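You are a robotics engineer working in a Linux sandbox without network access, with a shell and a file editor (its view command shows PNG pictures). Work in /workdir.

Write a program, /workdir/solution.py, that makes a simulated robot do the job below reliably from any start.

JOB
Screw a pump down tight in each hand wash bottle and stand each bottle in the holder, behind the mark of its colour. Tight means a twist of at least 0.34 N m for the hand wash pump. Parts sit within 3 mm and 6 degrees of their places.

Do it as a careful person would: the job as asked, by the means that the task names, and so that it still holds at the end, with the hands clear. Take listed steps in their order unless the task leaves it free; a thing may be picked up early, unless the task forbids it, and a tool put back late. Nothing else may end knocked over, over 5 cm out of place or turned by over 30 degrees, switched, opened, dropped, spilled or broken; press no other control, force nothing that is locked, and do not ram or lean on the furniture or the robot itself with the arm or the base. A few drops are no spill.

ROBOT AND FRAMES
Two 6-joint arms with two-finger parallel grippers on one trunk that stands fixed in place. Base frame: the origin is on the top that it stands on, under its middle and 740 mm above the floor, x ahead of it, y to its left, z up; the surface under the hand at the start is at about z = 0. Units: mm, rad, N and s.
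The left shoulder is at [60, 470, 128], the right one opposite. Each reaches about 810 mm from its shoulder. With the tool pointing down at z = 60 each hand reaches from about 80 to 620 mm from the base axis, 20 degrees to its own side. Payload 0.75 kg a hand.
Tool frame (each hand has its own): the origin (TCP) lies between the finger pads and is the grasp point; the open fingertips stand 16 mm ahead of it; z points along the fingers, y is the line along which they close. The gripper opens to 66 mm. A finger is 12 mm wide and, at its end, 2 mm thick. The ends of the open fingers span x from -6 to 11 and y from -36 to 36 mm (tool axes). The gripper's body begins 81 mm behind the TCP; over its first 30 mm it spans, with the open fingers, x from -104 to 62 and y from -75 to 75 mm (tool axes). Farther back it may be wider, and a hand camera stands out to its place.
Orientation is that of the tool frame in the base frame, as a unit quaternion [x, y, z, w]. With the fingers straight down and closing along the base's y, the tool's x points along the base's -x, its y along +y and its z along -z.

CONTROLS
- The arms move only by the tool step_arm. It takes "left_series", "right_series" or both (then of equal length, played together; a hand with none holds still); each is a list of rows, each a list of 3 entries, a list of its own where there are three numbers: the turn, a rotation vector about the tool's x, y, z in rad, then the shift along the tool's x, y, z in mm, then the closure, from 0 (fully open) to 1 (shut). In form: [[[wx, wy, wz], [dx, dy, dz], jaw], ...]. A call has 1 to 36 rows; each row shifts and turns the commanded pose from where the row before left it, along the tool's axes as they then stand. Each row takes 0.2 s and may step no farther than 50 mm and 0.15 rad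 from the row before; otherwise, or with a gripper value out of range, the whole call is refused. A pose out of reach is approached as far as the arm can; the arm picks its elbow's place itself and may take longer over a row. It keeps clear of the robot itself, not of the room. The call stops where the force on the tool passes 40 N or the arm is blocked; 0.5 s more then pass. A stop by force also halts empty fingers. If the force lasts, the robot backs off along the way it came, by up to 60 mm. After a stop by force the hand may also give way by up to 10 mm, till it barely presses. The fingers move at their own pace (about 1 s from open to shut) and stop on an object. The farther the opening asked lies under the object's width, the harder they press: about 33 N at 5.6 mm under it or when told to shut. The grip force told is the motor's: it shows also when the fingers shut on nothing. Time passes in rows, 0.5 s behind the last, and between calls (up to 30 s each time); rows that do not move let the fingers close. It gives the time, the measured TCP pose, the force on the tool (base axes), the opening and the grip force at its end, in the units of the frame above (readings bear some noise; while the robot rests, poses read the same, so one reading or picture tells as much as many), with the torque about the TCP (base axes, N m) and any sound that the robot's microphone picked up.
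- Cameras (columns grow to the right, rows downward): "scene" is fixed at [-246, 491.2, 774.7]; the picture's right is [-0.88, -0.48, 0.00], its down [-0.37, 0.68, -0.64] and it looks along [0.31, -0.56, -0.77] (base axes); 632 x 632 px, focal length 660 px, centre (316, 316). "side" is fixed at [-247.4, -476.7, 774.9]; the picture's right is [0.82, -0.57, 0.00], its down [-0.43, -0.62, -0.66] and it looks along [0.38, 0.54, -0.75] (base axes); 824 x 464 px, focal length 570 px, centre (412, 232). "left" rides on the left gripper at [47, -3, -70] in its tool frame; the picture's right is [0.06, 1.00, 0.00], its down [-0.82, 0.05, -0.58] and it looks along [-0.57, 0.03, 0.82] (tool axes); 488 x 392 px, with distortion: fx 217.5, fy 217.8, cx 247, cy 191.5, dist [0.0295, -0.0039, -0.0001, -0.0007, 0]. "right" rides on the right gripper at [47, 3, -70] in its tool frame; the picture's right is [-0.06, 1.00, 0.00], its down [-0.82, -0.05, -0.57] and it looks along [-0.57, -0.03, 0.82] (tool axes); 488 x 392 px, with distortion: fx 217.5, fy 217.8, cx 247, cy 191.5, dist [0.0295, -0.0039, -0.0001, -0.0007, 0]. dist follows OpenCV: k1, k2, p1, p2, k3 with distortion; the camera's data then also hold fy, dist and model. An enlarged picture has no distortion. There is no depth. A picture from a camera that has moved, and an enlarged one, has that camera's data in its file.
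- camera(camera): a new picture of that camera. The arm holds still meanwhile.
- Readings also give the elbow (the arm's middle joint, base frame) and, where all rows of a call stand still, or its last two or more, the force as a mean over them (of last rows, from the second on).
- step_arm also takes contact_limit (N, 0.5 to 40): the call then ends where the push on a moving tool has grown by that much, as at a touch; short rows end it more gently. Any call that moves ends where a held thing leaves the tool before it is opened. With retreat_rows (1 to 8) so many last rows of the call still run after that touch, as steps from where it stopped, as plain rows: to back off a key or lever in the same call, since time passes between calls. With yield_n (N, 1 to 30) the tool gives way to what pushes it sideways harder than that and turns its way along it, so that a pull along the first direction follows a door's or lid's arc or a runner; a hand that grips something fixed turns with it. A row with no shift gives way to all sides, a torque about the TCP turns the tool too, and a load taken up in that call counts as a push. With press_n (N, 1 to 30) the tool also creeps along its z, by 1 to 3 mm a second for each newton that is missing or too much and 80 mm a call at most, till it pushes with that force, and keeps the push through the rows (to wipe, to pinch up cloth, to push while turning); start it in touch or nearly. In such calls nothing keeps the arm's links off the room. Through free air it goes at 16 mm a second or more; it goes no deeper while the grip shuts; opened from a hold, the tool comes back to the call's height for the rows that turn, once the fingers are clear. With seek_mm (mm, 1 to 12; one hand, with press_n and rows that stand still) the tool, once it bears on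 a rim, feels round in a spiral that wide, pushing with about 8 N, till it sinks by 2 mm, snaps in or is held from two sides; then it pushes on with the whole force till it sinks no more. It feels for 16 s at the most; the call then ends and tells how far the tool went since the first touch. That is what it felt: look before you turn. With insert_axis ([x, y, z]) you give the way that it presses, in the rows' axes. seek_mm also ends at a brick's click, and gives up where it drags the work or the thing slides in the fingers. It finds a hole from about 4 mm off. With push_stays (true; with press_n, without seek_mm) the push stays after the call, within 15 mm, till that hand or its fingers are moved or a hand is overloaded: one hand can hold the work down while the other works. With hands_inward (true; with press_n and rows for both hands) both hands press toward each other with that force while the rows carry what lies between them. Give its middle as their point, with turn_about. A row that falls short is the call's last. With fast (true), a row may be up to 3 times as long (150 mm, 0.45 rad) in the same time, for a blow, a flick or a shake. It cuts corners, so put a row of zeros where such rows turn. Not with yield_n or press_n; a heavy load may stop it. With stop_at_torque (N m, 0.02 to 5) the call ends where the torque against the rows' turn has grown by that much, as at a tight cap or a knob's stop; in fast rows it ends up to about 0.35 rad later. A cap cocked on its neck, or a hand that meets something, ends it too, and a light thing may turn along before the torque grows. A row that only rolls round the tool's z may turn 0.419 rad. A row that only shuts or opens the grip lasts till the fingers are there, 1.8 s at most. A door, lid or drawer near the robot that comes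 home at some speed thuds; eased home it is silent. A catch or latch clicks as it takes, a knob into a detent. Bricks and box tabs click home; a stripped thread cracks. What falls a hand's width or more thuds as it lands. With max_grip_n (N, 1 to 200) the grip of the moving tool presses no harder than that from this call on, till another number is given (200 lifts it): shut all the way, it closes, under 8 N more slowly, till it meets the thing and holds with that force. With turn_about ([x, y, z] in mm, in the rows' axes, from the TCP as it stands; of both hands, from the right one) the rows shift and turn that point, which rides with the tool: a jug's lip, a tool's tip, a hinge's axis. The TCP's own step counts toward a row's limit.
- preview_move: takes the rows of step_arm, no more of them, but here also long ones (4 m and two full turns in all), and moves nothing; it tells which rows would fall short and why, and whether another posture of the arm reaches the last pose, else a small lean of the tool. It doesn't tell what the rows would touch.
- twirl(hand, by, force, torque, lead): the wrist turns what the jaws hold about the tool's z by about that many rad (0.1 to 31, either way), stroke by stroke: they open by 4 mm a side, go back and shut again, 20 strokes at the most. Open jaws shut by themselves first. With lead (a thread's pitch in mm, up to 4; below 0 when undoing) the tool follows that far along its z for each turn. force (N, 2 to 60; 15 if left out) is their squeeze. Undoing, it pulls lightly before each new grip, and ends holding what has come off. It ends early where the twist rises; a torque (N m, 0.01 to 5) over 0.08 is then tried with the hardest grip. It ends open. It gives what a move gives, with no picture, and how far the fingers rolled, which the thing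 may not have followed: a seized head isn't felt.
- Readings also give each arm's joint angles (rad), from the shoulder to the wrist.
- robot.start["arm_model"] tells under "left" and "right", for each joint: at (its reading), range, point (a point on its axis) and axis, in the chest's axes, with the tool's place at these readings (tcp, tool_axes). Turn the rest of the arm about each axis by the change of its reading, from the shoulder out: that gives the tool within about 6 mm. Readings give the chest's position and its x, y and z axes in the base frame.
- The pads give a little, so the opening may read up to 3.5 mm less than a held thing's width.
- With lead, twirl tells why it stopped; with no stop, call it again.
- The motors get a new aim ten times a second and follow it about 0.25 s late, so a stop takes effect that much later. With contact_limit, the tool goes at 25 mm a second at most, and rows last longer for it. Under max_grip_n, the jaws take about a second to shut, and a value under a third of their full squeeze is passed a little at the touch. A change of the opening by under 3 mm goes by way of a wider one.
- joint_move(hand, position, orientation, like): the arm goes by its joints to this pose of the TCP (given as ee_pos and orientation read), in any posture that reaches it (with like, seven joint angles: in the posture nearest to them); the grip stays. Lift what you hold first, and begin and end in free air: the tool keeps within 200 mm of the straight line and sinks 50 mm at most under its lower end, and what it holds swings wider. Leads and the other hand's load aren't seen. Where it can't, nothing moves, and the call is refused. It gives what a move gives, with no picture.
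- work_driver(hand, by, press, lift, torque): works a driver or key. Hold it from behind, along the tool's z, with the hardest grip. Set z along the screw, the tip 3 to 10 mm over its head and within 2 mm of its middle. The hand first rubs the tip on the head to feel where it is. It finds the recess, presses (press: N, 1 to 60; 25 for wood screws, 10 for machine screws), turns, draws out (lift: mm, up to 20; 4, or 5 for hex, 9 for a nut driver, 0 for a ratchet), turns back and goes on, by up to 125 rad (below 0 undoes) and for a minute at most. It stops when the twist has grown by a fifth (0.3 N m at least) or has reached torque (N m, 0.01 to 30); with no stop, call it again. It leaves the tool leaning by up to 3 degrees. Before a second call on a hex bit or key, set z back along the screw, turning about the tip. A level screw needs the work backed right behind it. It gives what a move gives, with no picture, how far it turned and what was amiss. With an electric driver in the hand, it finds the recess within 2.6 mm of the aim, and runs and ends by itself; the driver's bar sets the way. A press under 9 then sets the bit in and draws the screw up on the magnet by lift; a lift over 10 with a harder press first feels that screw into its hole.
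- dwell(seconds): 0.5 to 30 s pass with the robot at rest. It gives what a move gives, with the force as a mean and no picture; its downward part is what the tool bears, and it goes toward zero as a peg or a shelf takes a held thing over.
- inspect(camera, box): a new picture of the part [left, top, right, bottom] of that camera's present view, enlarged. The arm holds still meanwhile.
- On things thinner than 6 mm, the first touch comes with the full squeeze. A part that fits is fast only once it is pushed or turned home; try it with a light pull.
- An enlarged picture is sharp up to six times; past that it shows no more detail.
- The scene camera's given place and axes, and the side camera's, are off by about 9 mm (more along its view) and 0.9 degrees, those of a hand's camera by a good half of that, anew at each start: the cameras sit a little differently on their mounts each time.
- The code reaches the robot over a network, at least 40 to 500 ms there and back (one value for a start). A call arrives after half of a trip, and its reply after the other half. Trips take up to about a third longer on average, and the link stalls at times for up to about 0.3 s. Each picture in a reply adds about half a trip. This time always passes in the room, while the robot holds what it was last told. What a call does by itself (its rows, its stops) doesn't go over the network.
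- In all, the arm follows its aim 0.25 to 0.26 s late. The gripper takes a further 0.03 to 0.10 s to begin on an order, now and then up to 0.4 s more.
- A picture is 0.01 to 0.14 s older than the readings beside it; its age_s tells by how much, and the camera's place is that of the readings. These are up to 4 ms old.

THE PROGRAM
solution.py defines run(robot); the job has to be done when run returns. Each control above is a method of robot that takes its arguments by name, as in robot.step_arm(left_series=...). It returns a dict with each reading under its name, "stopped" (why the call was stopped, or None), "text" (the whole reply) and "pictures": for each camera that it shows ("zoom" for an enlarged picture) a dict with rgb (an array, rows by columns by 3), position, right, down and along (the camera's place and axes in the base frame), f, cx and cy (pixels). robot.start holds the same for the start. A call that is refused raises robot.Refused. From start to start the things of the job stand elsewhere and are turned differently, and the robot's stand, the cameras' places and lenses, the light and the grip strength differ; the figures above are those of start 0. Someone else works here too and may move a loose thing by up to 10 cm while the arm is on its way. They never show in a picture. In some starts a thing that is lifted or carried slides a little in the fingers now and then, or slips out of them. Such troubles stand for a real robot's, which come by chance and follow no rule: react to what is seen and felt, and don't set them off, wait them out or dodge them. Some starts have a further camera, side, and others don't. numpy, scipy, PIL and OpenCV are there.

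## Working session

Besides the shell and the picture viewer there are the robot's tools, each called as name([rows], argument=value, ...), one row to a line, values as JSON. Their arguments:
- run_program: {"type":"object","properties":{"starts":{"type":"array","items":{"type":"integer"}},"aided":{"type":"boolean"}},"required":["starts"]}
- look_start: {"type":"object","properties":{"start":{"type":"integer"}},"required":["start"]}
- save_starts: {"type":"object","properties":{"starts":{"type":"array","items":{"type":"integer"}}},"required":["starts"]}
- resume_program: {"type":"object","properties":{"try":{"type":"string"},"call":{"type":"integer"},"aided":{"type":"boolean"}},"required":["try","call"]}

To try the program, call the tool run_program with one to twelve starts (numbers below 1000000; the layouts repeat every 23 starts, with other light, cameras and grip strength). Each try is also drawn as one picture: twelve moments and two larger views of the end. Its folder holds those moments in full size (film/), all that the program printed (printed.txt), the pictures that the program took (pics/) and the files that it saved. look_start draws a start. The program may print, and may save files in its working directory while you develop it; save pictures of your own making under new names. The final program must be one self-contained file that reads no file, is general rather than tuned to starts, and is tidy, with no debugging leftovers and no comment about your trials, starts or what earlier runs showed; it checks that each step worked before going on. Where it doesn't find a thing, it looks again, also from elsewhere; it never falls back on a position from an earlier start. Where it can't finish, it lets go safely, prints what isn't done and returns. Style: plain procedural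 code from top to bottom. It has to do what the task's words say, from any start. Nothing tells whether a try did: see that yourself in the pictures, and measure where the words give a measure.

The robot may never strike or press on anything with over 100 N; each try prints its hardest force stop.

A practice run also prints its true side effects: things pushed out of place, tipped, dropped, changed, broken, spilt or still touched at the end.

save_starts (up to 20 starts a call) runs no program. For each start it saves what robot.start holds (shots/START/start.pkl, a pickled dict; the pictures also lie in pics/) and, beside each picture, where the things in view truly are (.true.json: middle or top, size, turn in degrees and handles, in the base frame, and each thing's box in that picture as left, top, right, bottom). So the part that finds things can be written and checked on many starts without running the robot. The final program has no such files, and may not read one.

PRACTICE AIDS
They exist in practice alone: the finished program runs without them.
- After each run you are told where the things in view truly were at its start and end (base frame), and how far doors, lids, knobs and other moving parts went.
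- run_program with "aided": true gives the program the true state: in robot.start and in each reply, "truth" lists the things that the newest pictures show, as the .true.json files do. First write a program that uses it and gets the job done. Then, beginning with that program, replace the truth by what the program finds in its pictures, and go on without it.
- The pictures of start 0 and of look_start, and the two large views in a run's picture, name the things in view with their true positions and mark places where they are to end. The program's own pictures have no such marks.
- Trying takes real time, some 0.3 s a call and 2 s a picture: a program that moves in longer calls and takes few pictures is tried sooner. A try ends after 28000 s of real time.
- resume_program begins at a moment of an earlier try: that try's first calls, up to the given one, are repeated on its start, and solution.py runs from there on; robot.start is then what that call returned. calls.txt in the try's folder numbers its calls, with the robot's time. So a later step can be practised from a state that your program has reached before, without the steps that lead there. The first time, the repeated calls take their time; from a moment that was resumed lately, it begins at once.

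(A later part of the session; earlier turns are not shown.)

```bash
cd /workdir && cat src/10_head.py src/20_kin.py src/30_move.py src/40_room.py
```

```text
"""Screws a pump into each hand wash bottle and stands each bottle in the holder.

Lengths are in mm and angles in rad. A pose is a 4 x 4 matrix in the base frame.
"""
from contextlib import contextmanager
from itertools import islice

import cv2
import numpy as np
from scipy.optimize import least_squares
from scipy.sparse.csgraph import dijkstra
from scipy.spatial.distance import cdist
from scipy.spatial.transform import Rotation

HANDS = ("left", "right")
OTHER = {"left": "right", "right": "left"}
COLOURS = ("blue", "purple")
UP = np.array([0.0, 0.0, 1.0])

# What the program knows: the robot, its last readings, each arm's state and the things found.
S = {}


class Trouble(Exception):
    """A step did not work; the message says which."""


# ---------------------------------------------------------------- geometry

def unit(v):
    return np.asarray(v, float) / np.linalg.norm(v)


def rot(v):
    return cv2.Rodrigues(np.asarray(v, float))[0]


def pose(R, p):
    T = np.eye(4)
    T[:3, :3], T[:3, 3] = R, p
    return T


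def inv(T):
    return pose(T[:3, :3].T, -T[:3, :3].T @ T[:3, 3])


def apply(T, P):
    return np.asarray(P, float) @ T[:3, :3].T + T[:3, 3]


def twist(v):
    """The pose that turns by the rotation vector v[:3] and shifts by v[3:]."""
    return pose(rot(v[:3]), v[3:])


def untwist(T):
    return np.r_[Rotation.from_matrix(T[:3, :3]).as_rotvec(), T[:3, 3]]


def frame(p, z, x):
    """The pose at p with its z along z and its x as near to x as may be."""
    z = unit(z)
    x = unit(np.asarray(x, float) - z * np.dot(x, z))
    return pose(np.c_[x, np.cross(z, x), z], p)


def flat(x, y, yaw=0.0, z=0.0):
    return pose(rot([0, 0, yaw]), [x, y, z])


def moved(T, shift):
    return pose(T[:3, :3], T[:3, 3] + shift)


def heading(angle):
    return np.array([np.cos(angle), np.sin(angle), 0.0])


def bearing(v):
    return np.arctan2(v[1], v[0])


def wrap(angle):
    return (angle + np.pi) % (2 * np.pi) - np.pi


def levelled(T):
    return flat(T[0, 3], T[1, 3], bearing(T[:3, 0]))


def lean(T):
    return np.arccos(np.clip(T[2, 2], -1, 1))


# ---------------------------------------------------------------- the arms' kinematics

SHOULDER = {"left": np.array([60.0, 470.0, 128.0]), "right": np.array([60.0, -470.0, 128.0])}
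SENSE = {"left": -1.0, "right": 1.0}
UPPER_ARM = np.array([59.55, 0.0, 300.0])
FOREARM, WRIST_TO_TCP = 300.0, 199.8
# The joints' ranges, less a margin; the elbow and the wrist also keep off their straight postures.
LOW = np.array([-2.9, -1.7, 0.42, -2.95, 0.25, -2.98])
HIGH = np.array([2.9, 1.17, 3.0, 2.95, 2.15, 2.98])
OPEN = 66.0


def turns(axis, angles):
    R = np.zeros((len(angles), 3, 3))
    i, j = (axis + 1) % 3, (axis + 2) % 3
    R[:, axis, axis] = 1
    R[:, i, i] = R[:, j, j] = np.cos(angles)
    R[:, j, i] = np.sin(angles)
    R[:, i, j] = -np.sin(angles)
    return R


def chain(hand, Q):
    """Tool poses, elbows and wrists for rows of joint angles."""
    Q, s = np.atleast_2d(Q), SENSE[hand]
    R = turns(2, s * Q[:, 0]) @ turns(1, Q[:, 1])
    elbow = SHOULDER[hand] + R @ UPPER_ARM
    R = R @ turns(1, Q[:, 2])
    wrist = elbow + FOREARM * R[:, :, 2]
    T = np.tile(np.eye(4), (len(Q), 1, 1))
    T[:, :3, :3] = R @ turns(2, s * Q[:, 3]) @ turns(1, Q[:, 4]) @ turns(2, s * Q[:, 5])
    T[:, :3, 3] = wrist + WRIST_TO_TCP * T[:, :3, 2]
    base = S[hand]["base"]
    return base @ T, apply(base, elbow), apply(base, wrist)


def fk(hand, q):
    return chain(hand, q)[0][0]


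def ik(hand, T):
    """Rows of joint angles (elbow up, wrist bent forward) for tool poses; NaN out of reach."""
    T, s = inv(S[hand]["base"]) @ np.reshape(T, (-1, 4, 4)), SENSE[hand]
    w = T[:, :3, 3] - WRIST_TO_TCP * T[:, :3, 2] - SHOULDER[hand]
    d, upper = np.linalg.norm(w, axis=1), np.linalg.norm(UPPER_ARM)
    yaw, slope = np.arctan2(w[:, 1], w[:, 0]), np.arccos(w[:, 2] / d)
    with np.errstate(invalid="ignore"):
        q2 = slope - np.arccos((upper ** 2 + d ** 2 - FOREARM ** 2) / (2 * upper * d))
        fore = slope + np.arccos((FOREARM ** 2 + d ** 2 - upper ** 2) / (2 * FOREARM * d))
    q2 -= np.arctan2(UPPER_ARM[0], UPPER_ARM[2])
    M = turns(1, -fore) @ turns(2, -yaw) @ T[:, :3, :3]
    return np.c_[s * yaw, q2, fore - q2, s * np.arctan2(M[:, 1, 2], M[:, 0, 2]),
                 np.arccos(np.clip(M[:, 2, 2], -1, 1)), s * np.arctan2(M[:, 2, 1], -M[:, 2, 0])]


def slack(hand, Q):
    """How far each row of true joint angles is from its nearest limit; below 0 out of reach."""
    Q = np.atleast_2d(Q) - S[hand]["offset"]
    return np.nan_to_num(np.minimum(Q - LOW, HIGH - Q).min(1), nan=-1.0)


def motor_angles(hand):
    """The joints as the motors read them, made finer by the TCP's reading."""
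    now = S["now"]
    q = np.array(now[hand + "_joint angles"])[[0, 1, 3, 4, 5, 6]]
    P = chain(hand, q + np.r_[np.zeros((1, 6)), 1e-4 * np.eye(6)])[0][:, :3, 3]
    J = (P[1:] - P[0]).T / 1e-4
    miss = apply(S[hand]["base"], now[hand + "_ee_pos"]) - P[0]
    return q + J.T @ np.linalg.solve(J @ J.T + 1e4 * np.eye(3), miss)


def angles(hand):
    return motor_angles(hand) + S[hand]["offset"]


def tool(hand):
    return fk(hand, angles(hand))


def width(hand):
    return S["now"][hand + "_grip_width"]


# ---------------------------------------------------------------- moving the soft joints

# How far each joint trails its command through friction.
FRICTION = np.array([4.0, 9.0, 8.5, 4.0, 2.5, 5.0]) * 1e-3


def sag(hand, Q):
    """How far the shoulder and the elbow come to rest below their commands."""
    T, elbow, wrist = chain(hand, Q)
    out = np.c_[np.cos(SENSE[hand] * Q[:, 0]), np.sin(SENSE[hand] * Q[:, 0])]
    e, w, t = (((P - SHOULDER[hand])[:, :2] * out).sum(1) for P in (elbow, wrist, T[:, :3, 3]))
    load = 0.35 * S[hand]["laden"]
    forearm = (1.25 + load) * (w - e) + (0.38 + load) * (t - w)
    drop = np.zeros_like(Q)
    drop[:, 1] = 2.4e-5 * ((2.25 + load) * e + forearm)
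    drop[:, 2] = 2.6e-5 * forearm
    return drop


def rest_command(hand):
    """The command under which the arm would rest where it is now."""
    q = motor_angles(hand)
    return q - sag(hand, q[None])[0]


def step(hand, rows, **options):
    S["now"] = S["robot"].step_arm(**{hand + "_series": rows}, **options)
    return S["now"]["stopped"]


def follow(hand, Q, **options):
    """Runs through rows of true joint angles, one in 0.2 s. Returns why it stopped, or None."""
    arm = S[hand]
    Q = np.atleast_2d(Q) - arm["offset"]
    last, commands = motor_angles(hand), [arm["command"]]
    for q, drop in zip(Q, sag(hand, Q)):
        arm["drag"] = np.clip(arm["drag"] + 4 * (q - last), -FRICTION, FRICTION)
        commands.append(q - drop + arm["drag"])
        last = q
    T = chain(hand, np.array(commands))[0]
    rows = []
    for a, b in zip(T, T[1:]):
        d = untwist(inv(a) @ b)
        n = int(max(np.linalg.norm(d[:3]) / 0.145, np.linalg.norm(d[3:]) / 49)) + 1
        for k in range(n):
            shift = rot(-d[:3] * k / n) @ d[3:] / n
            rows.append([(d[:3] / n).tolist(), shift.tolist(), arm["jaw"]])
    for i in range(0, len(rows), 36):
        stopped = step(hand, rows[i:i + 36], **options)
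        if stopped:
            arm["command"], arm["drag"] = rest_command(hand), np.zeros(6)
            return stopped
    arm["command"] = commands[-1]
    return None


def paced(hand, Q, speed):
    """Rows along a path of joint angles, at speed mm a row, with a soft start and stop."""
    Q = np.array(Q)
    T = chain(hand, Q)[0]
    length = np.maximum(np.linalg.norm(np.diff(T[:, :3, 3], axis=0), axis=1),
                        260 * np.abs(np.diff(Q, axis=0)).max(1))
    along = np.r_[0, np.cumsum(length + 1e-9)]
    n = int(np.ceil(along[-1] / speed)) + 3
    k = np.arange(n)
    s = np.cumsum(np.minimum(1, np.minimum((k + 1) / 2.5, ((n - k) / 4) ** 1.5)))
    return np.array([np.interp(s / s[-1] * along[-1], along, column) for column in Q.T]).T


def line(hand, A, B):
    """Joint angles along the straight line from one tool pose to another."""
    d = untwist(inv(A) @ B)
    n = int(max(np.linalg.norm(d[:3]) / 0.06, np.linalg.norm(d[3:]) / 10)) + 2
    return ik(hand, [A @ twist(d * t) for t in np.linspace(0, 1, n)])


def settle(hand, q, within=1.0):
    """Nudges an arm in free air till its TCP is that near to where the joint angles put it."""
    for _ in range(4):
        error = angles(hand) - q
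        miss = np.linalg.norm(tool(hand)[:3, 3] - fk(hand, q)[:3, 3])
        if S.get('verbose'): log('  settle',hand,tool(hand)[:3,3]-fk(hand,q)[:3,3],error*1000,*ft(hand))
        if miss < within and np.abs(error).max() < 0.02:
            return
        if miss > 2.5 or np.abs(error).max() > 0.02:
            S[hand]["command"] = S[hand]["command"] + 0.8 * error
        follow(hand, [q, q])
    if np.linalg.norm(tool(hand)[:3, 3] - fk(hand, q)[:3, 3]) > 4 + 3 * within:
        if "robot's body" in S["now"]["text"]:
            S[hand]["barred"].append(q)
        raise Trouble(f"the {hand} arm does not get to where it is sent")


def slide(hand, T, speed=10, within=None, **options):
    """Moves the tool along a straight line. Returns why it stopped, or None."""
    Q = line(hand, tool(hand), T)
    if slack(hand, Q).min() < -0.04:
        raise Trouble(f"a pose is out of the {hand} arm's reach")
    stopped = follow(hand, paced(hand, Q, speed), **options)
    if within and not stopped:
        settle(hand, Q[-1], within)
    return stopped


def set_jaws(hand, opening, **options):
    """Opens or shuts the fingers, and returns the opening that they come to."""
    S[hand]["jaw"] = max(1 - opening / OPEN, 0.0)
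    still = [[0, 0, 0], [0, 0, 0], S[hand]["jaw"]]
    step(hand, [still], **options)
    for _ in range(4):
        before = width(hand)
        step(hand, [still])
        if abs(width(hand) - before) < 0.4:
            break
    return width(hand)


# ---------------------------------------------------------------- keeping clear

# Balls (x, y, z, radius) that cover the gripper's body, a bottle and a pump in their own frames.
# A bottle's frame is at its foot. A pump's is amid its collar, z to the head and x along the nozzle.
BALLS = {
    "gripper": [(x, y, -90, 20) for x in (-8, 10) for y in (-58, -29, 0, 29, 58)]
    + [(52, 0, -86, 12), (48, 0, -100, 14), (0, 0, -125, 32), (0, 0, -165, 35), (0, 0, -200, 38),
       (-42, 0, -122, 20), (-80, 10, -122, 27), (-80, -10, -122, 27), (-98, 0, -126, 15)],
    "bottle": [(18 * np.cos(a), 18 * np.sin(a), 12, 12) for a in np.arange(6) * np.pi / 3]
    + [(0, 0, 36, 31), (0, 0, 66, 31), (0, 0, 100, 16)],
    "pump": [(0, 0, 0, 17), (0, 0, 22, 13), (18, 0, 25, 8), (36, 0, 23, 8), (0, 0, -22, 8),
             (0, 0, -38, 5), (1, 0, -53, 4), (2, 0, -68, 4), (3, 0, -83, 4), (4, 0, -97, 4)],
}
FINGER = [(1, 2, 11, 5), (1, 4, 0, 7), (1, 9, -14, 11), (-9, 14, -30, 11), (9, 14, -30, 11),
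          (-16, 18, -46, 12), (16, 18, -46, 12), (-21, 20, -61, 12), (21, 20, -61, 12)]
ARM_BALLS = 11
HOLDER_HALF = np.array([95.0, 50.0, 14.0])
LEAFLET_HALF = np.array([210.0, 97.0, 133.0])
LEAFLET_FACE = unit([0.0, -265.0, 160.0])


def kind(name):
    return name.split()[-1]


def placed(T, name):
    """The balls (x, y, z, radius) of a thing at T; those of a bottle include the pump that is in it."""
    balls = np.array(BALLS[kind(name)], float)
    if name in S["collar"]:
        balls = np.r_[balls, np.add(BALLS["pump"][:4], [0, 0, S["collar"][name], 0])]
    return np.c_[apply(T, balls[:, :3]), balls[:, 3]]


def ball_gap(a, b):
    return (cdist(a[:, :3], b[:, :3]) - a[:, 3:] - b[:, 3]).min()


def where(name):
    """A thing's pose, also while it is carried."""
    for hand in HANDS:
        if name in S[hand]["load"]:
            return tool(hand) @ S[hand]["load"][name]
    return S["things"][name]


def arm_balls(hand, Q, opening=OPEN, loaded=True):
    """Centres (for each row of joint angles) and radii of balls that cover an arm and its load."""
    T, elbow, wrist = chain(hand, Q)
    fingers = [(x, side * (opening / 2 + y), z, r) for x, y, z, r in FINGER for side in (-1, 1)]
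    loads = [placed(held, name) for name, held in S[hand]["load"].items() if loaded]
    balls = np.vstack([fingers, BALLS["gripper"], *loads])
    P = balls[:, :3] @ T[:, :3, :3].transpose(0, 2, 1) + T[:, None, :3, 3]
    upper = SHOULDER[hand] + np.linspace(0.5, 1, 4)[:, None] * (elbow - SHOULDER[hand])[:, None]
    fore = elbow[:, None] + np.linspace(0.1, 0.9, 7)[:, None] * (wrist - elbow)[:, None]
    return np.concatenate([P, upper, fore], 1), np.r_[balls[:, 3], [50] * 4, [36] * 7]


def beyond(D):
    """The distance from a solid, given how far points lie outside each pair of its faces."""
    return np.linalg.norm(np.maximum(D, 0), axis=-1) + np.minimum(D.max(-1), 0)


def room_gap(P, skip=()):
    """Distances of points from the wall, the robot's mast and all behind it, its feet, the holder and the leaflet."""
    foot, mast = np.array([0.0, 0.0, 90.0]), np.array([-160.0, 0.0, 470.0])
    along = np.clip((P - foot) @ mast / (mast @ mast), 0, 1.3)
    gaps = [630 - P[..., 0], 600 - np.abs(P[..., 1]),
            np.linalg.norm(P - foot - along[..., None] * mast, axis=-1) - 26,
            np.where(P[..., 0] < along * mast[0], np.abs(P[..., 1]), np.inf)]
    side = np.abs(P[..., 1]) - SHOULDER["left"][1]
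    from_mast, from_shoulder = np.hypot(P[..., 0], P[..., 1]), np.hypot(P[..., 0] - SHOULDER["left"][0], side)
    for out, top in ((from_mast - 48, 100), (from_shoulder - 104, 12), (from_shoulder - 63, 80),
                     (from_shoulder - 42, 160), (np.maximum(np.abs(side) - 46, P[..., 0]), 54)):
        gaps.append(beyond(np.stack([out, P[..., 2] - top], -1)))
    for name, half in (("holder", HOLDER_HALF), ("leaflet", LEAFLET_HALF)):
        if name in S["things"] and name not in skip:
            L = apply(inv(S["things"][name]), P)
            gap = beyond(np.abs(L - half[2] * UP) - half)
            if name == "leaflet":
                gap = np.maximum(gap, (L + [0, half[1], 0]) @ LEAFLET_FACE)
            gaps.append(gap)
    return np.min(gaps, 0)


def guard_gap(hand, Q, opening):
    """How far a gripper is from the drum round its arm's foot, and from other poses, that the robot bars."""
    half = ([(x, opening / 2 + 10, z) for x in (-10, 12) for z in (0, -35, -70)] + [(-24, 70, -86), (18, 70, -86)]
            + [(x, y, z) for x in (-92, 48) for y in (0, 21) for z in (-90, -135)])
    T = chain(hand, Q - S[hand]["offset"])[0]
    P = np.r_[half, np.multiply(half, [1, -1, 1])] @ T[:, :3, :3].transpose(0, 2, 1) + T[:, None, :3, 3]
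    out = np.linalg.norm((P - SHOULDER[hand])[..., :2], axis=-1)
    gap = beyond(np.stack([out - 114, P[..., 2] - 104], -1)).min(1)
    for q in S[hand]["barred"]:
        gap = np.minimum(gap, 200 * np.abs(Q - q).max(1) - 25)
    return gap


def clearance(hand, Q, skip=(), opening=OPEN, other=None):
    """The arm's least distance from anything, for rows of joint angles.

    skip names things, "table" or "arm" (the other one) to leave out; other is where that arm is.
    """
    P, radii = arm_balls(hand, np.nan_to_num(Q), opening)
    gap = room_gap(P, skip)
    q, own = np.nan_to_num(np.atleast_2d(Q)), P[:, :-ARM_BALLS] - SHOULDER[hand]
    upper = (turns(2, SENSE[hand] * q[:, 0]) @ turns(1, q[:, 1]))[:, None, :, 2]
    along = np.clip((own * upper).sum(-1, keepdims=True), 0, UPPER_ARM[2])
    gap[:, :-ARM_BALLS] = np.minimum(gap[:, :-ARM_BALLS], np.linalg.norm(own - along * upper, axis=-1) - 25)
    if "table" not in skip:
        gap = np.minimum(gap, P[..., 2] - S["floor"])
    carried = [name for h in HANDS for name in S[h]["load"]]
    balls = [placed(T, name) for name, T in S["things"].items()
             if kind(name) in BALLS and name not in skip and name not in carried]
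    if "arm" not in skip:
        centres, sizes = arm_balls(OTHER[hand], angles(OTHER[hand]) if other is None else other)
        balls.append(np.c_[centres[0], sizes])
    if balls:
        balls = np.vstack(balls)
        near = (cdist(P.reshape(-1, 3), balls[:, :3]) - balls[:, 3]).min(1)
        gap = np.minimum(gap, near.reshape(gap.shape))
    return np.minimum((gap - radii).min(1), guard_gap(hand, q, opening))


def leeway(hand, poses, skip=(), opening=OPEN, other=None):
    """The clearance at tool poses; less where a joint nears its limit, and below 0 out of reach."""
    Q = ik(hand, np.array(poses))
    room = 250 * slack(hand, Q)
    reached = room > 0
    if reached.any():
        room[reached] = np.minimum(room[reached], clearance(hand, Q[reached], skip, opening, other))
    return room


def route(hand, ends, margin, skip=(), joints=np.asarray):
    """Legs of a path that keeps the margin, except near its two ends, as rows of joint angles.

    The ends are joint angles, or any other numbers that the function joints turns into such.
    Where no such path is found, it settles for a smaller margin.
    """
    for share, tries in ((1.0, 250), (0.75, 400), (0.5, 900)):
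        legs = find_route(hand, np.array(ends), share * margin, skip, joints, tries)
        if legs:
            return legs
    raise Trouble(f"the {hand} arm finds no free way")


def find_route(hand, ends, margin, skip, joints, tries):
    """Grows random trees of free legs from both ends till they meet. Returns the way, shortened, or None."""
    random, size = S["random"], ends.shape[1]
    opening = 32.0 if S[hand]["load"] else width(hand)
    at_ends = clearance(hand, joints(ends), skip, opening) - 2

    def between(a, b):
        return np.linspace(a, b, int(np.abs(b - a).max() / 0.035) + 2)

    def free(a, b):
        X = between(a, b)[::-1]
        Q, need = joints(X), np.minimum(margin, (at_ends + 50 * cdist(X, ends, "chebyshev")).min(1))
        return (slack(hand, Q).min() > -0.05 and np.abs(np.diff(Q, axis=0)).max() < 0.4 and
                all((clearance(hand, Q[k::4], skip, opening) >= need[k::4]).all() for k in range(min(4, len(Q)))))

    def nearest(tree, point):
        return min(tree, key=lambda way: np.abs((way[-1] - point) * [1, 1, 0.7, 0.5, 0.5, 0.3][:size]).sum())

    def shortened(way):
        if len(way) < 2:
            return way
        return way[:1] + shortened(way[next(k for k in range(len(way))[::-1] if k == 1 or free(way[0], way[k])):])

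    trees, way = [[[end]] for end in ends], list(ends) if free(*ends) else None
    for k in range(0 if way else tries):
        aim = ends[0] + np.clip(random.uniform(-0.6, 1.6), 0, 1) * (ends[1] - ends[0])
        aim = aim + random.normal(0, random.uniform(0.15, 0.8), size)
        branch = nearest(trees[k % 2], aim)
        tip = branch[-1] + (aim - branch[-1]) * min(random.uniform(0.1, 0.6) / np.abs(aim - branch[-1]).max(), 1)
        if free(branch[-1], tip):
            trees[k % 2].append(branch + [tip])
            other = nearest(trees[1 - k % 2], tip)
            if free(tip, other[-1]):
                way = (branch + [tip] + other[::-1])[::-1 if k % 2 else 1]
                break
    if not way:
        return None
    for _ in range(4):
        way = shortened([point for a, b in zip(way, way[1:]) for point in np.linspace(a, b, 4)[:3]] + way[-1:])[::-1]
    return [joints(between(a, b)) for a, b in zip(way, way[1:])]


def run_legs(hand, legs, speed):
    """Runs along the legs of a route, at speed mm a row."""
    stopped = follow(hand, np.vstack([paced(hand, leg, speed) for leg in legs] + [legs[-1][-1]]))
    if stopped:
        raise Trouble(f"the {hand} arm was stopped on its way: {stopped}")
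    settle(hand, legs[-1][-1], 3.0)


def travel(hand, goal, speed=36, margin=22.0, skip=()):
    """Takes the arm through free air to a row of joint angles."""
    if slack(hand, goal)[0] < -0.04:
        raise Trouble(f"a pose is out of the {hand} arm's reach")
    if np.abs(angles(hand) - goal).max() > 0.02:
        run_legs(hand, route(hand, [angles(hand), goal], margin, skip), speed)
```

```bash
cd /workdir && cat src/50_see.py src/55_find.py
```

```text
# ---------------------------------------------------------------- pictures

def given_eye(data):
    return frame(data["position"], data["along"], data["right"])


def eye(camera):
    """Where a camera truly is now."""
    return tool(camera) @ S[camera]["mount"] if camera in HANDS else S["fixed"][camera]


def pixels(view, P):
    C = apply(inv(view["eye"]), P)
    xy = C[..., :2] / np.maximum(C[..., 2:], 1.0)
    if "dist" in view:
        r2 = np.minimum((xy ** 2).sum(-1, keepdims=True), 4)
        xy = xy * (1 + view["dist"][0] * r2 + view["dist"][1] * r2 ** 2)
    return xy * [view["f"], view.get("fy", view["f"])] + [view["cx"] - 0.5, view["cy"] - 0.5]


def blank_view(camera, at=None):
    """A view without a picture: the camera as it stands, or with its arm at those joint angles."""
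    view = dict(S["lens"][camera], camera=camera, eye=eye(camera))
    mast = [(-160 * t, 0, 90 + 470 * t, 25) for t in np.arange(0, 1.3, 0.05)]
    blockers = [mast, [(0, 0, 30, 50), (0, 0, 70, 50)]]
    for hand in HANDS:
        q = angles(hand) if at is None or hand != camera else at
        P, radii = arm_balls(hand, q, width(hand), loaded=False)
        blockers.append(np.c_[P[0], radii + 1.5][:2 * len(FINGER) if hand == camera else None])
        elbow = chain(hand, q)[1][0]
        blockers.append([(*SHOULDER[hand] + t * (elbow - SHOULDER[hand]), 40) for t in (0, 0.12, 0.25, 0.37)])
        blockers.append([(*SHOULDER[hand][:2], 40, 70)])
        if hand == camera:
            view.update(angles=q - S[hand]["offset"], eye=fk(hand, q) @ S[hand]["mount"])
    view["blockers"] = np.vstack(blockers)
    return view


def developed(view, data):
    """The view with a picture's lens data and with the cues that the things show in."""
    view = {key: view[key] for key in ("camera", "eye", "angles", "blockers") if key in view}
    view.update({key: data[key] for key in ("rgb", "f", "fy", "cx", "cy", "dist") if key in data})
    r, g, b = cv2.split(cv2.GaussianBlur(data["rgb"].astype(np.float32), (0, 0), 0.8))
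    white = 1.7 * np.minimum(np.minimum(r, g), b) - 0.7 * np.maximum(np.maximum(r, g), b)
    view.update(light=(r + g + b) / 3, white=np.maximum(white, 0), blue=(g + b) / 2 - r, purple=(r + b) / 2 - g)
    return view


def picture(camera, points=None):
    """A new view; with points, enlarged to the part that holds them."""
    view = blank_view(camera)
    if points is not None:
        size = np.array(view["rgb"].shape[1::-1])
        uv = np.clip(pixels(view, points), 0, size)
        half = np.clip((uv.max(0) - uv.min(0)) / 2, size.min() / 12, size / 2)
        centre = np.clip((uv.max(0) + uv.min(0)) / 2, half, size - half)
        box = np.r_[centre - half, centre + half].round().astype(int).tolist()
        return developed(view, S["robot"].inspect(camera=camera, box=box)["pictures"]["zoom"])
    return developed(view, S["robot"].camera(camera=camera)["pictures"][camera])


def visible(view, P, own=()):
    """Which points lie in the picture and are hidden by nothing but the things named in own."""
    uv, size = pixels(view, P), view["rgb"].shape[1::-1]
    seen = (uv > 3).all(1) & (uv < np.subtract(size, 4)).all(1)
    balls = np.vstack([view["blockers"]] + [placed(where(name), name) for name in S["things"]
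                                            if kind(name) in BALLS and name not in own])
    origin = view["eye"][:3, 3]
    length = np.linalg.norm(P - origin, axis=1, keepdims=True)
    to_balls = balls[:, :3] - origin
    along = (P - origin) / length @ to_balls.T
    off2 = (to_balls ** 2).sum(1) - along ** 2
    seen &= ~((off2 < balls[:, 3] ** 2) & (along > 0) & (along < length + 2)).any(1)
    return seen & ((P - origin) @ view["eye"][:3, 2] > 10)


def sample(image, uv):
    uv = uv.astype(np.float32)
    return cv2.remap(image, uv[..., 0], uv[..., 1], cv2.INTER_LINEAR, borderMode=cv2.BORDER_REPLICATE)


# ---------------------------------------------------------------- the things' shapes

def rings(*profile):
    """Points on level circles, each given as (radius, z) or (radius, z, x, y)."""
    a = np.arange(40) * np.pi / 20
    return np.vstack([np.c_[x + r * np.cos(a), y + r * np.sin(a), np.full(40, z)]
                      for r, z, x, y in (np.r_[ring, 0, 0][:4] for ring in profile)])


def pipe(a, b, radius):
    return apply(frame(a, np.subtract(b, a), [0, 1, 0]), rings((radius, 0), (radius, np.linalg.norm(np.subtract(b, a)))))


def oblong(x, y, half_x, half_y, z):
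    return np.array([[x + i * half_x, y + j * half_y, z] for i in (-1, 1) for j in (-1, 1)], float)


POCKETS = {"blue": np.array([-47.5, 5.85]), "purple": np.array([47.5, 5.85])}
POCKET_FLOOR, HOLDER_TOP = 7.0, 28.0
PUMP_COLLAR = [
    rings((16, -8.6), (16, 6.1), (14.8, 7.3)),
    rings((9.6, 7), (9.6, 10.5)),
    rings((7.7, 10), (7.7, 15.3)),
    rings((6.8, 15), (6.8, 24)),
]
PUMP_HEAD = [
    rings((6.8, 21.4), (12, 24.1), (12, 27.5), (11, 28.5)),
    np.array([[x, side * y, z] for x, y in ((2.4, 9.8), (39.5, 3.3), (42.8, 1.7))
              for side in (-1, 1) for z in (26.1, 28.3)]),
    pipe([6, 0, 23.1], [38.7, 0, 23.1], 2.4),
    pipe([38.2, 0, 23.6], [41.1, 0, 18.8], 2.2),
]
PUMP_TOP = PUMP_COLLAR + PUMP_HEAD
PUMP_TUBE = [
    rings((6.2, -8), (6.2, -29), (3.3, -35.3)),
    rings((3.3, -33), (3.3, -40.4)),
    rings((2.3, -41), (2.3, -61, 0.6, 0)),
    rings((2.3, -61, 0.6, 0), (2.3, -81, 2, 0)),
    rings((2.3, -81, 2, 0), (2.3, -99.5, 4, 0)),
]
BOTTLE_PARTS = [
    rings((29.3, 30.1), (29.3, 63.4)),
    rings((28.1, 63.4), (28.1, 72), (26.4, 78), (25.5, 84), (22.3, 89), (15.5, 93), (13, 94.9)),
    rings((12.6, 96), (12.6, 111.4)),
]


def shape(name):
    """A thing as groups of convex parts. A group's outline is an edge in its cue, of that sign."""
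    if name == "holder":
        groups = [([oblong(0, 0, 94.75, 49.8, 27.5)], "light", 1)]
        for colour, (x, y) in POCKETS.items():
            groups += [([oblong(x, -37, 19.9, 5.4, 28.0)], colour, 1), ([rings((30.4, 26.5, x, y))], "light", -1)]
        return groups
    if name == "leaflet":
        return [([np.r_[oblong(0, -97, 210, 0, 2), oblong(0, 63, 210, 0, 265)]], "white", 1)]
    if kind(name) == "neck":
        return [(BOTTLE_PARTS, name.split()[0], 1), ([rings((10.6, 111.4))], name.split()[0], -1)]
    if name == "pump from above":
        return [(parts, "white", 1) for parts in (PUMP_COLLAR + PUMP_TUBE, [rings((15.7, 6.6))], PUMP_HEAD)]
    if kind(name) != "bottle":
        return [(PUMP_TOP if name == "pump top" else PUMP_TOP + PUMP_TUBE, "white", 1)]
    if name in S["collar"]:
        return [(BOTTLE_PARTS[:2], name.split()[0], 1), ([P + S["collar"][name] * UP for P in PUMP_TOP], "white", 1)]
    return [(BOTTLE_PARTS, name.split()[0], 1)]


def corners(name, T, margin):
    """Points round a thing, that far out from it."""
    P = apply(T, np.vstack([part for parts, _, _ in shape(name) for part in parts]))
    return np.vstack([P + margin * side * axis for axis in np.eye(3) for side in (-1, 1)])


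def rim(view, T, P, spacing):
    """Points along a convex part's outline in a view, their normals, and the half-planes round it."""
    uv = pixels(view, apply(T, P))
    a = cv2.convexHull(uv.astype(np.float32), returnPoints=False).ravel()
    b = np.roll(a, -1)
    d, depth = uv[b] - uv[a], apply(inv(view["eye"]) @ T, P[a])[:, 2]
    along = np.r_[0, np.cumsum(np.linalg.norm(d, axis=1) * np.abs(depth) / view["f"] + 1e-6)]
    count = int(np.clip(along[-1] / spacing, 6, 120))
    s = (np.arange(count) + 0.5) * along[-1] / count
    i = np.searchsorted(along, s) - 1
    out = np.c_[d[:, 1], -d[:, 0]] / (np.linalg.norm(d, axis=1, keepdims=True) + 1e-9)
    points = P[a[i]] + (P[b[i]] - P[a[i]]) * ((s - along[i]) / np.diff(along)[i])[:, None]
    return points, out[i], (out, (out * uv[a]).sum(1))


def outline(view, name, T, spacing=2.0):
    """Each group's outline in a view: points, outward normals, cue and sign. Later groups lie in front."""
    groups, hulls = [], []
    for parts, cue, sign in shape(name)[::-1]:
        points, normals, own = zip(*(rim(view, T, P, spacing) for P in parts))
        owner = len(hulls) + np.repeat(np.arange(len(parts)), [len(P) for P in points])
        points, normals, hulls = np.vstack(points), np.vstack(normals), hulls + list(own)
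        beside = pixels(view, apply(T, points)) + 2 * normals
        keep = np.all([(owner == k) | ((beside @ out.T - limit).max(1) > 0)
                       for k, (out, limit) in enumerate(hulls)], 0)
        groups.append((points[keep], normals[keep], cue, sign))
    return groups


def outline_points(view, name, T, spacing=2.0):
    return apply(T, np.vstack([group[0] for group in outline(view, name, T, spacing)]))


def edges(view, name, T, reach, own=()):
    """The edges within reach (mm) of a thing's outline: model points, normals, pixels, weights, scale."""
    found = []
    for X, n, cue, sign in outline(view, name, T):
        seen = visible(view, apply(T, X), (name, *own))
        if not seen.any():
            continue
        X, n = X[seen], n[seen]
        uv = pixels(view, apply(T, X))
        scale = view["f"] / apply(inv(view["eye"]) @ T, X)[:, 2]
        window = np.maximum(reach * scale, 2.0)
        stride, s = np.maximum(window / 10, 0.5), np.arange(-14, 15)
        profile = sign * sample(view[cue], uv[:, None] + n[:, None] * np.outer(stride, s)[..., None])
        drop = cv2.filter2D(profile, -1, np.array([[1, 1.2, 0.8, 0, -0.8, -1.2, -1]]) / 3)[:, 3:-3]
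        a, b, c, s = drop[:, :-2], drop[:, 1:-1], drop[:, 2:], s[4:-4]
        peaks = b * (b >= np.maximum(a, c)) * np.exp(-0.5 * np.outer(stride / window, s) ** 2)
        best = np.arange(len(X)), peaks.argmax(1)
        offset = (s[best[1]] + np.clip(0.5 * (a - c) / np.minimum(a - 2 * b + c, -1e-6), -1, 1)[best]) * stride
        least = 1.0 if cue in COLOURS else 2.0 if sign < 0 else 4.0
        weight = np.clip(peaks[best] / least / 2 - 0.5, 0, 1)
        found.append(np.c_[X, n, uv + n * offset[:, None], weight, scale])
    return np.vstack(found) if found else np.zeros((0, 9))


def fit(view, name, start, spread, reaches, pivot=None, own=()):
    """Turns and shifts a thing in the pivot's frame, by about spread, till its outline lies on edges.

    Returns the pose, the share of the visible outline that was found, the number of points in
    view and the information matrix.
    """
    if pivot is None:
        pivot = pose(np.eye(3), start[:3, 3])

    def nudged(d):
        return pivot @ twist(d) @ inv(pivot) @ start

    def misses(d):
        return ((pixels(view, apply(nudged(d), E[:, :3])) - E[:, 5:7]) * E[:, 3:5]).sum(1)

    d = np.zeros(6)
    for reach in reaches:
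        E = edges(view, name, nudged(d), reach, own)
        if len(E) < 12:
            return start, 0.0, len(E), None
        prior, scale = len(E) / 25 / np.maximum(spread, 1e-6) ** 2, E[:, 8]
        J = np.array([(misses(d + h) - misses(d)) / h.sum() for h in np.diag([1e-4] * 3 + [1e-2] * 3)]).T
        for _ in range(4):
            r = misses(d)
            w = E[:, 7] / (1 + (r / np.maximum(reach * scale / 3, 0.6)) ** 2) / np.maximum(scale / 2, 1) ** 2
            A = J.T @ (J * w[:, None])
            d = d - np.linalg.solve(A + np.diag(prior), J.T @ (w * r) + prior * d)
    near = np.abs(misses(d)) < np.maximum(1.1 * scale, 1.0)
    return nudged(d), (near * E[:, 7]).mean(), len(E), A


def best_fit(view, name, start, spread, pivot=None, own=(), widths=(2, 5, 16)):
    """The best of fits that reach ever farther from the start. A farther one has to be plainly better."""
    best = None
    for widest in widths:
        reaches = [reach for reach in (16, 12, 9, 7, 5, 3, 2, 1.5, 1.2) if reach <= widest]
        result = fit(view, name, start, np.multiply(spread, max(widest / 6, 1)), reaches, pivot, own)
        if best is None or result[1] > best[1] + 0.1:
            best = result
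        if best[1] > 0.9:
            break
    return best


# ---------------------------------------------------------------- finding things

# For each kind of thing: the height of its plan view, the plan's cell, the step in yaw, how far
# (turns, then shifts) it may be from a rough find, and the share of its outline
# that has to show.
SEARCH = {
    "holder": (27.5, 4.0, 0.1, [0.02, 0.02, 0.1, 20, 20, 2], 0.6),
    "leaflet": (8.0, 4.0, 0.05, [0.02, 0.02, 0.1, 25, 25, 3], 0.7),
    "bottle": (60.0, 3.0, 7.0, [0.005, 0.005, 0, 20, 20, 0.7], 0.55),
    "pump": (15.0, 3.0, 0.1, [0.015, 0.015, 0.15, 10, 10, 1.5], 0.55),
}
TABLE = np.array([[-85.0, -560.0], [600.0, 560.0]])


def resting(name):
    """The poses in which a thing rests on the table, but for its place and yaw."""
    if kind(name) != "pump":
        return [np.eye(4)]
    return [frame([0, 0, 15.8], [-1, 0, 0], [0, side * np.cos(0.32), -np.sin(0.32)]) for side in (-1, 1)]


def pocket(bottle):
    """The pose in which a bottle is to end: in its pocket, with the nozzle as the leaflet shows it."""
    return levelled(S["things"]["holder"]) @ flat(*POCKETS[bottle.split()[0]], 0, POCKET_FLOOR)


def at_rest(name, T):
    """The pose nearest to T in which a thing rests on the table, or a bottle in its pocket."""
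    if name in S["tight"] and "holder" in S["things"] and np.linalg.norm((T - pocket(name))[:2, 3]) < 20:
        return moved(levelled(T), POCKET_FLOOR * UP)
    if kind(name) != "pump":
        return levelled(T)
    poses = [flat(T[0, 3], T[1, 3], bearing(-T[:3, 2])) @ rest for rest in resting(name)]
    return max(poses, key=lambda rest: rest[:3, 0] @ T[:3, 0])


def stencil(name, T, cell):
    """Weights that add up to a thing's contrast against its surroundings, as seen from above."""
    if name == "leaflet":
        parts = [oblong(0, -85, 210, 11, 0)]
    else:
        parts = shape(name)[0][0]
    half = int(max(np.linalg.norm(apply(T, P)[:, :2], axis=1).max() for P in parts) / cell) + 8
    inside = np.zeros((2 * half + 1,) * 2, np.uint8)
    for P in parts:
        hull = cv2.convexHull((16 * (apply(T, P)[:, :2] / cell + half)).astype(np.int32))
        cv2.fillConvexPoly(inside, hull, 1, shift=4)
    away = cv2.distanceTransform(1 - inside, cv2.DIST_L2, 3)
    outside = (away > 1.2) & (away < 6)
    if name == "leaflet":
        x, y = (np.indices(inside.shape)[::-1] - half) * cell
        outside &= x * T[0, 1] + y * T[1, 1] < -78
    return (inside / inside.sum() - outside / outside.sum()).astype(np.float32)


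def rough_finds(view, name, near, radius):
    """The poses, best first, at which a plan view of the table looks most like the thing."""
    level, cell, yaw_step = SEARCH[kind(name)][:3]
    rim = radius + (260 if name == "leaflet" else 130)
    low, high = np.maximum(TABLE[0], near - rim), np.minimum(TABLE[1], near + rim)
    x, y = np.meshgrid(*(np.arange(a, b, cell) for a, b in zip(low, high)))
    P = np.dstack([x, y, np.full(x.shape, level)])
    coarse = P[1::4, 1::4]
    seen = visible(view, coarse.reshape(-1, 3), list(S["things"])).reshape(coarse.shape[:2])
    if name != "leaflet" and "leaflet" in S["things"]:
        seen &= ~behind_leaflet(view, coarse)
    seen = cv2.resize(seen.astype(np.uint8), x.shape[::-1], interpolation=cv2.INTER_NEAREST) > 0
    if seen.sum() < 100:
        return []
    uv, cue = pixels(view, P), shape(name)[0][1]
    plan, light = sample(view[cue], uv), sample(view["light"], uv)
    if cue in COLOURS:
        plan = plan / (light + 15)
        plan = (plan - np.median(plan[seen])) / 0.3
    else:
        plan = np.log((plan + 10) / (np.percentile(plan[seen], 30) + 10)) / (1.5 if cue == "white" else 1.1)
    plan = np.where(seen, np.clip(plan, 0, 1), 0.3).astype(np.float32)
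    poses = [flat(0, 0, yaw) @ rest for rest in resting(name) for yaw in np.arange(0, 2 * np.pi, yaw_step)]
    if name == "leaflet":
        poses = [T for T in poses if T[0, 1] > 0.5]
    best, which = np.full(x.shape, -1.0), np.zeros(x.shape, int)
    for k, T in enumerate(poses):
        score = cv2.filter2D(plan, -1, stencil(name, T, cell), borderType=cv2.BORDER_REPLICATE)
        which[score > best] = k
        best = np.maximum(best, score)
    best[np.hypot(x - near[0], y - near[1]) > radius] = -1
    finds, least = [], max(0.2, 0.55 * best.max())
    while len(finds) < 4 and best.max() > least:
        at = np.unravel_index(best.argmax(), best.shape)
        finds.append(moved(poses[which[at]], [x[at], y[at], 0]))
        best[np.hypot(x - x[at], y - y[at]) < 25] = -1
    if name == "holder":
        finds = [T @ flat(0, 0, yaw) for T in finds for yaw in (0, np.pi)]
    return finds


def behind_leaflet(view, P):
    """Which points the leaflet covers in a view."""
    face = apply(S["things"]["leaflet"], shape("leaflet")[0][0][0])
    hull = cv2.convexHull(pixels(view, face).astype(np.float32))[:, 0]
    sides, to = np.roll(hull, -1, 0) - hull, pixels(view, P)[..., None, :] - hull
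    return (sides[:, 0] * to[..., 1] - sides[:, 1] * to[..., 0] > 0).all(-1)


def nozzle_found(view, bottle, T):
    """A bottle's pose, turned to where a view shows its pump's nozzle, if that is plainly elsewhere."""
    poses = [T @ flat(0, 0, turn) for turn in np.arange(0, 2 * np.pi, 0.2)]
    scores = []
    for turned in poses:
        E = edges(view, "pump top", moved(turned, S["collar"][bottle] * UP), 2.5, [bottle])
        scores.append(E[E[:, 0] > 17, 7].sum())
    return poses[np.argmax(scores)] if max(scores) > 1.2 * scores[0] + 3 else T


def match(view, name, T, spread=None, share=None):
    """Fits a thing that should be about at T. Returns what fit does, or None if it is not there."""
    *_, usual, least = SEARCH[kind(name)]
    reaches = (7, 5, 3, 2, 1.5) if kind(name) == "pump" else (16, 11, 7, 4, 2.5, 1.5)
    spread = np.array(usual if spread is None else spread, float)
    result = fit(view, name, at_rest(name, T), spread, reaches)
    if name in S["collar"]:
        spread[2] = 0.2
        result = fit(view, name, at_rest(name, nozzle_found(view, name, result[0])), spread, reaches[2:])
    twins = [other for other in S["things"] if other != name and kind(other) == kind(name) == "pump"]
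    apart = all(ball_gap(placed(result[0], name), placed(where(twin), twin)) > -4 for twin in twins)
    enough = result[2] > 0.45 * len(outline_points(view, name, result[0]))
    return result if result[1] > (share or least) and enough and apart else None


def find(view, name, near=(200.0, 0.0), radius=700.0, spread=None):
    """Looks for a thing on the table in one view. Returns what fit does, or None."""
    best = None
    for T in rough_finds(view, name, np.array(near[:2]), radius):
        result = match(view, name, T, spread)
        if result and (best is None or result[1] * result[2] > 1.05 * best[1] * best[2]):
            best = result
        if best and best[1] > (0.93 if name == "holder" else 0.8):
            break
    return best
```

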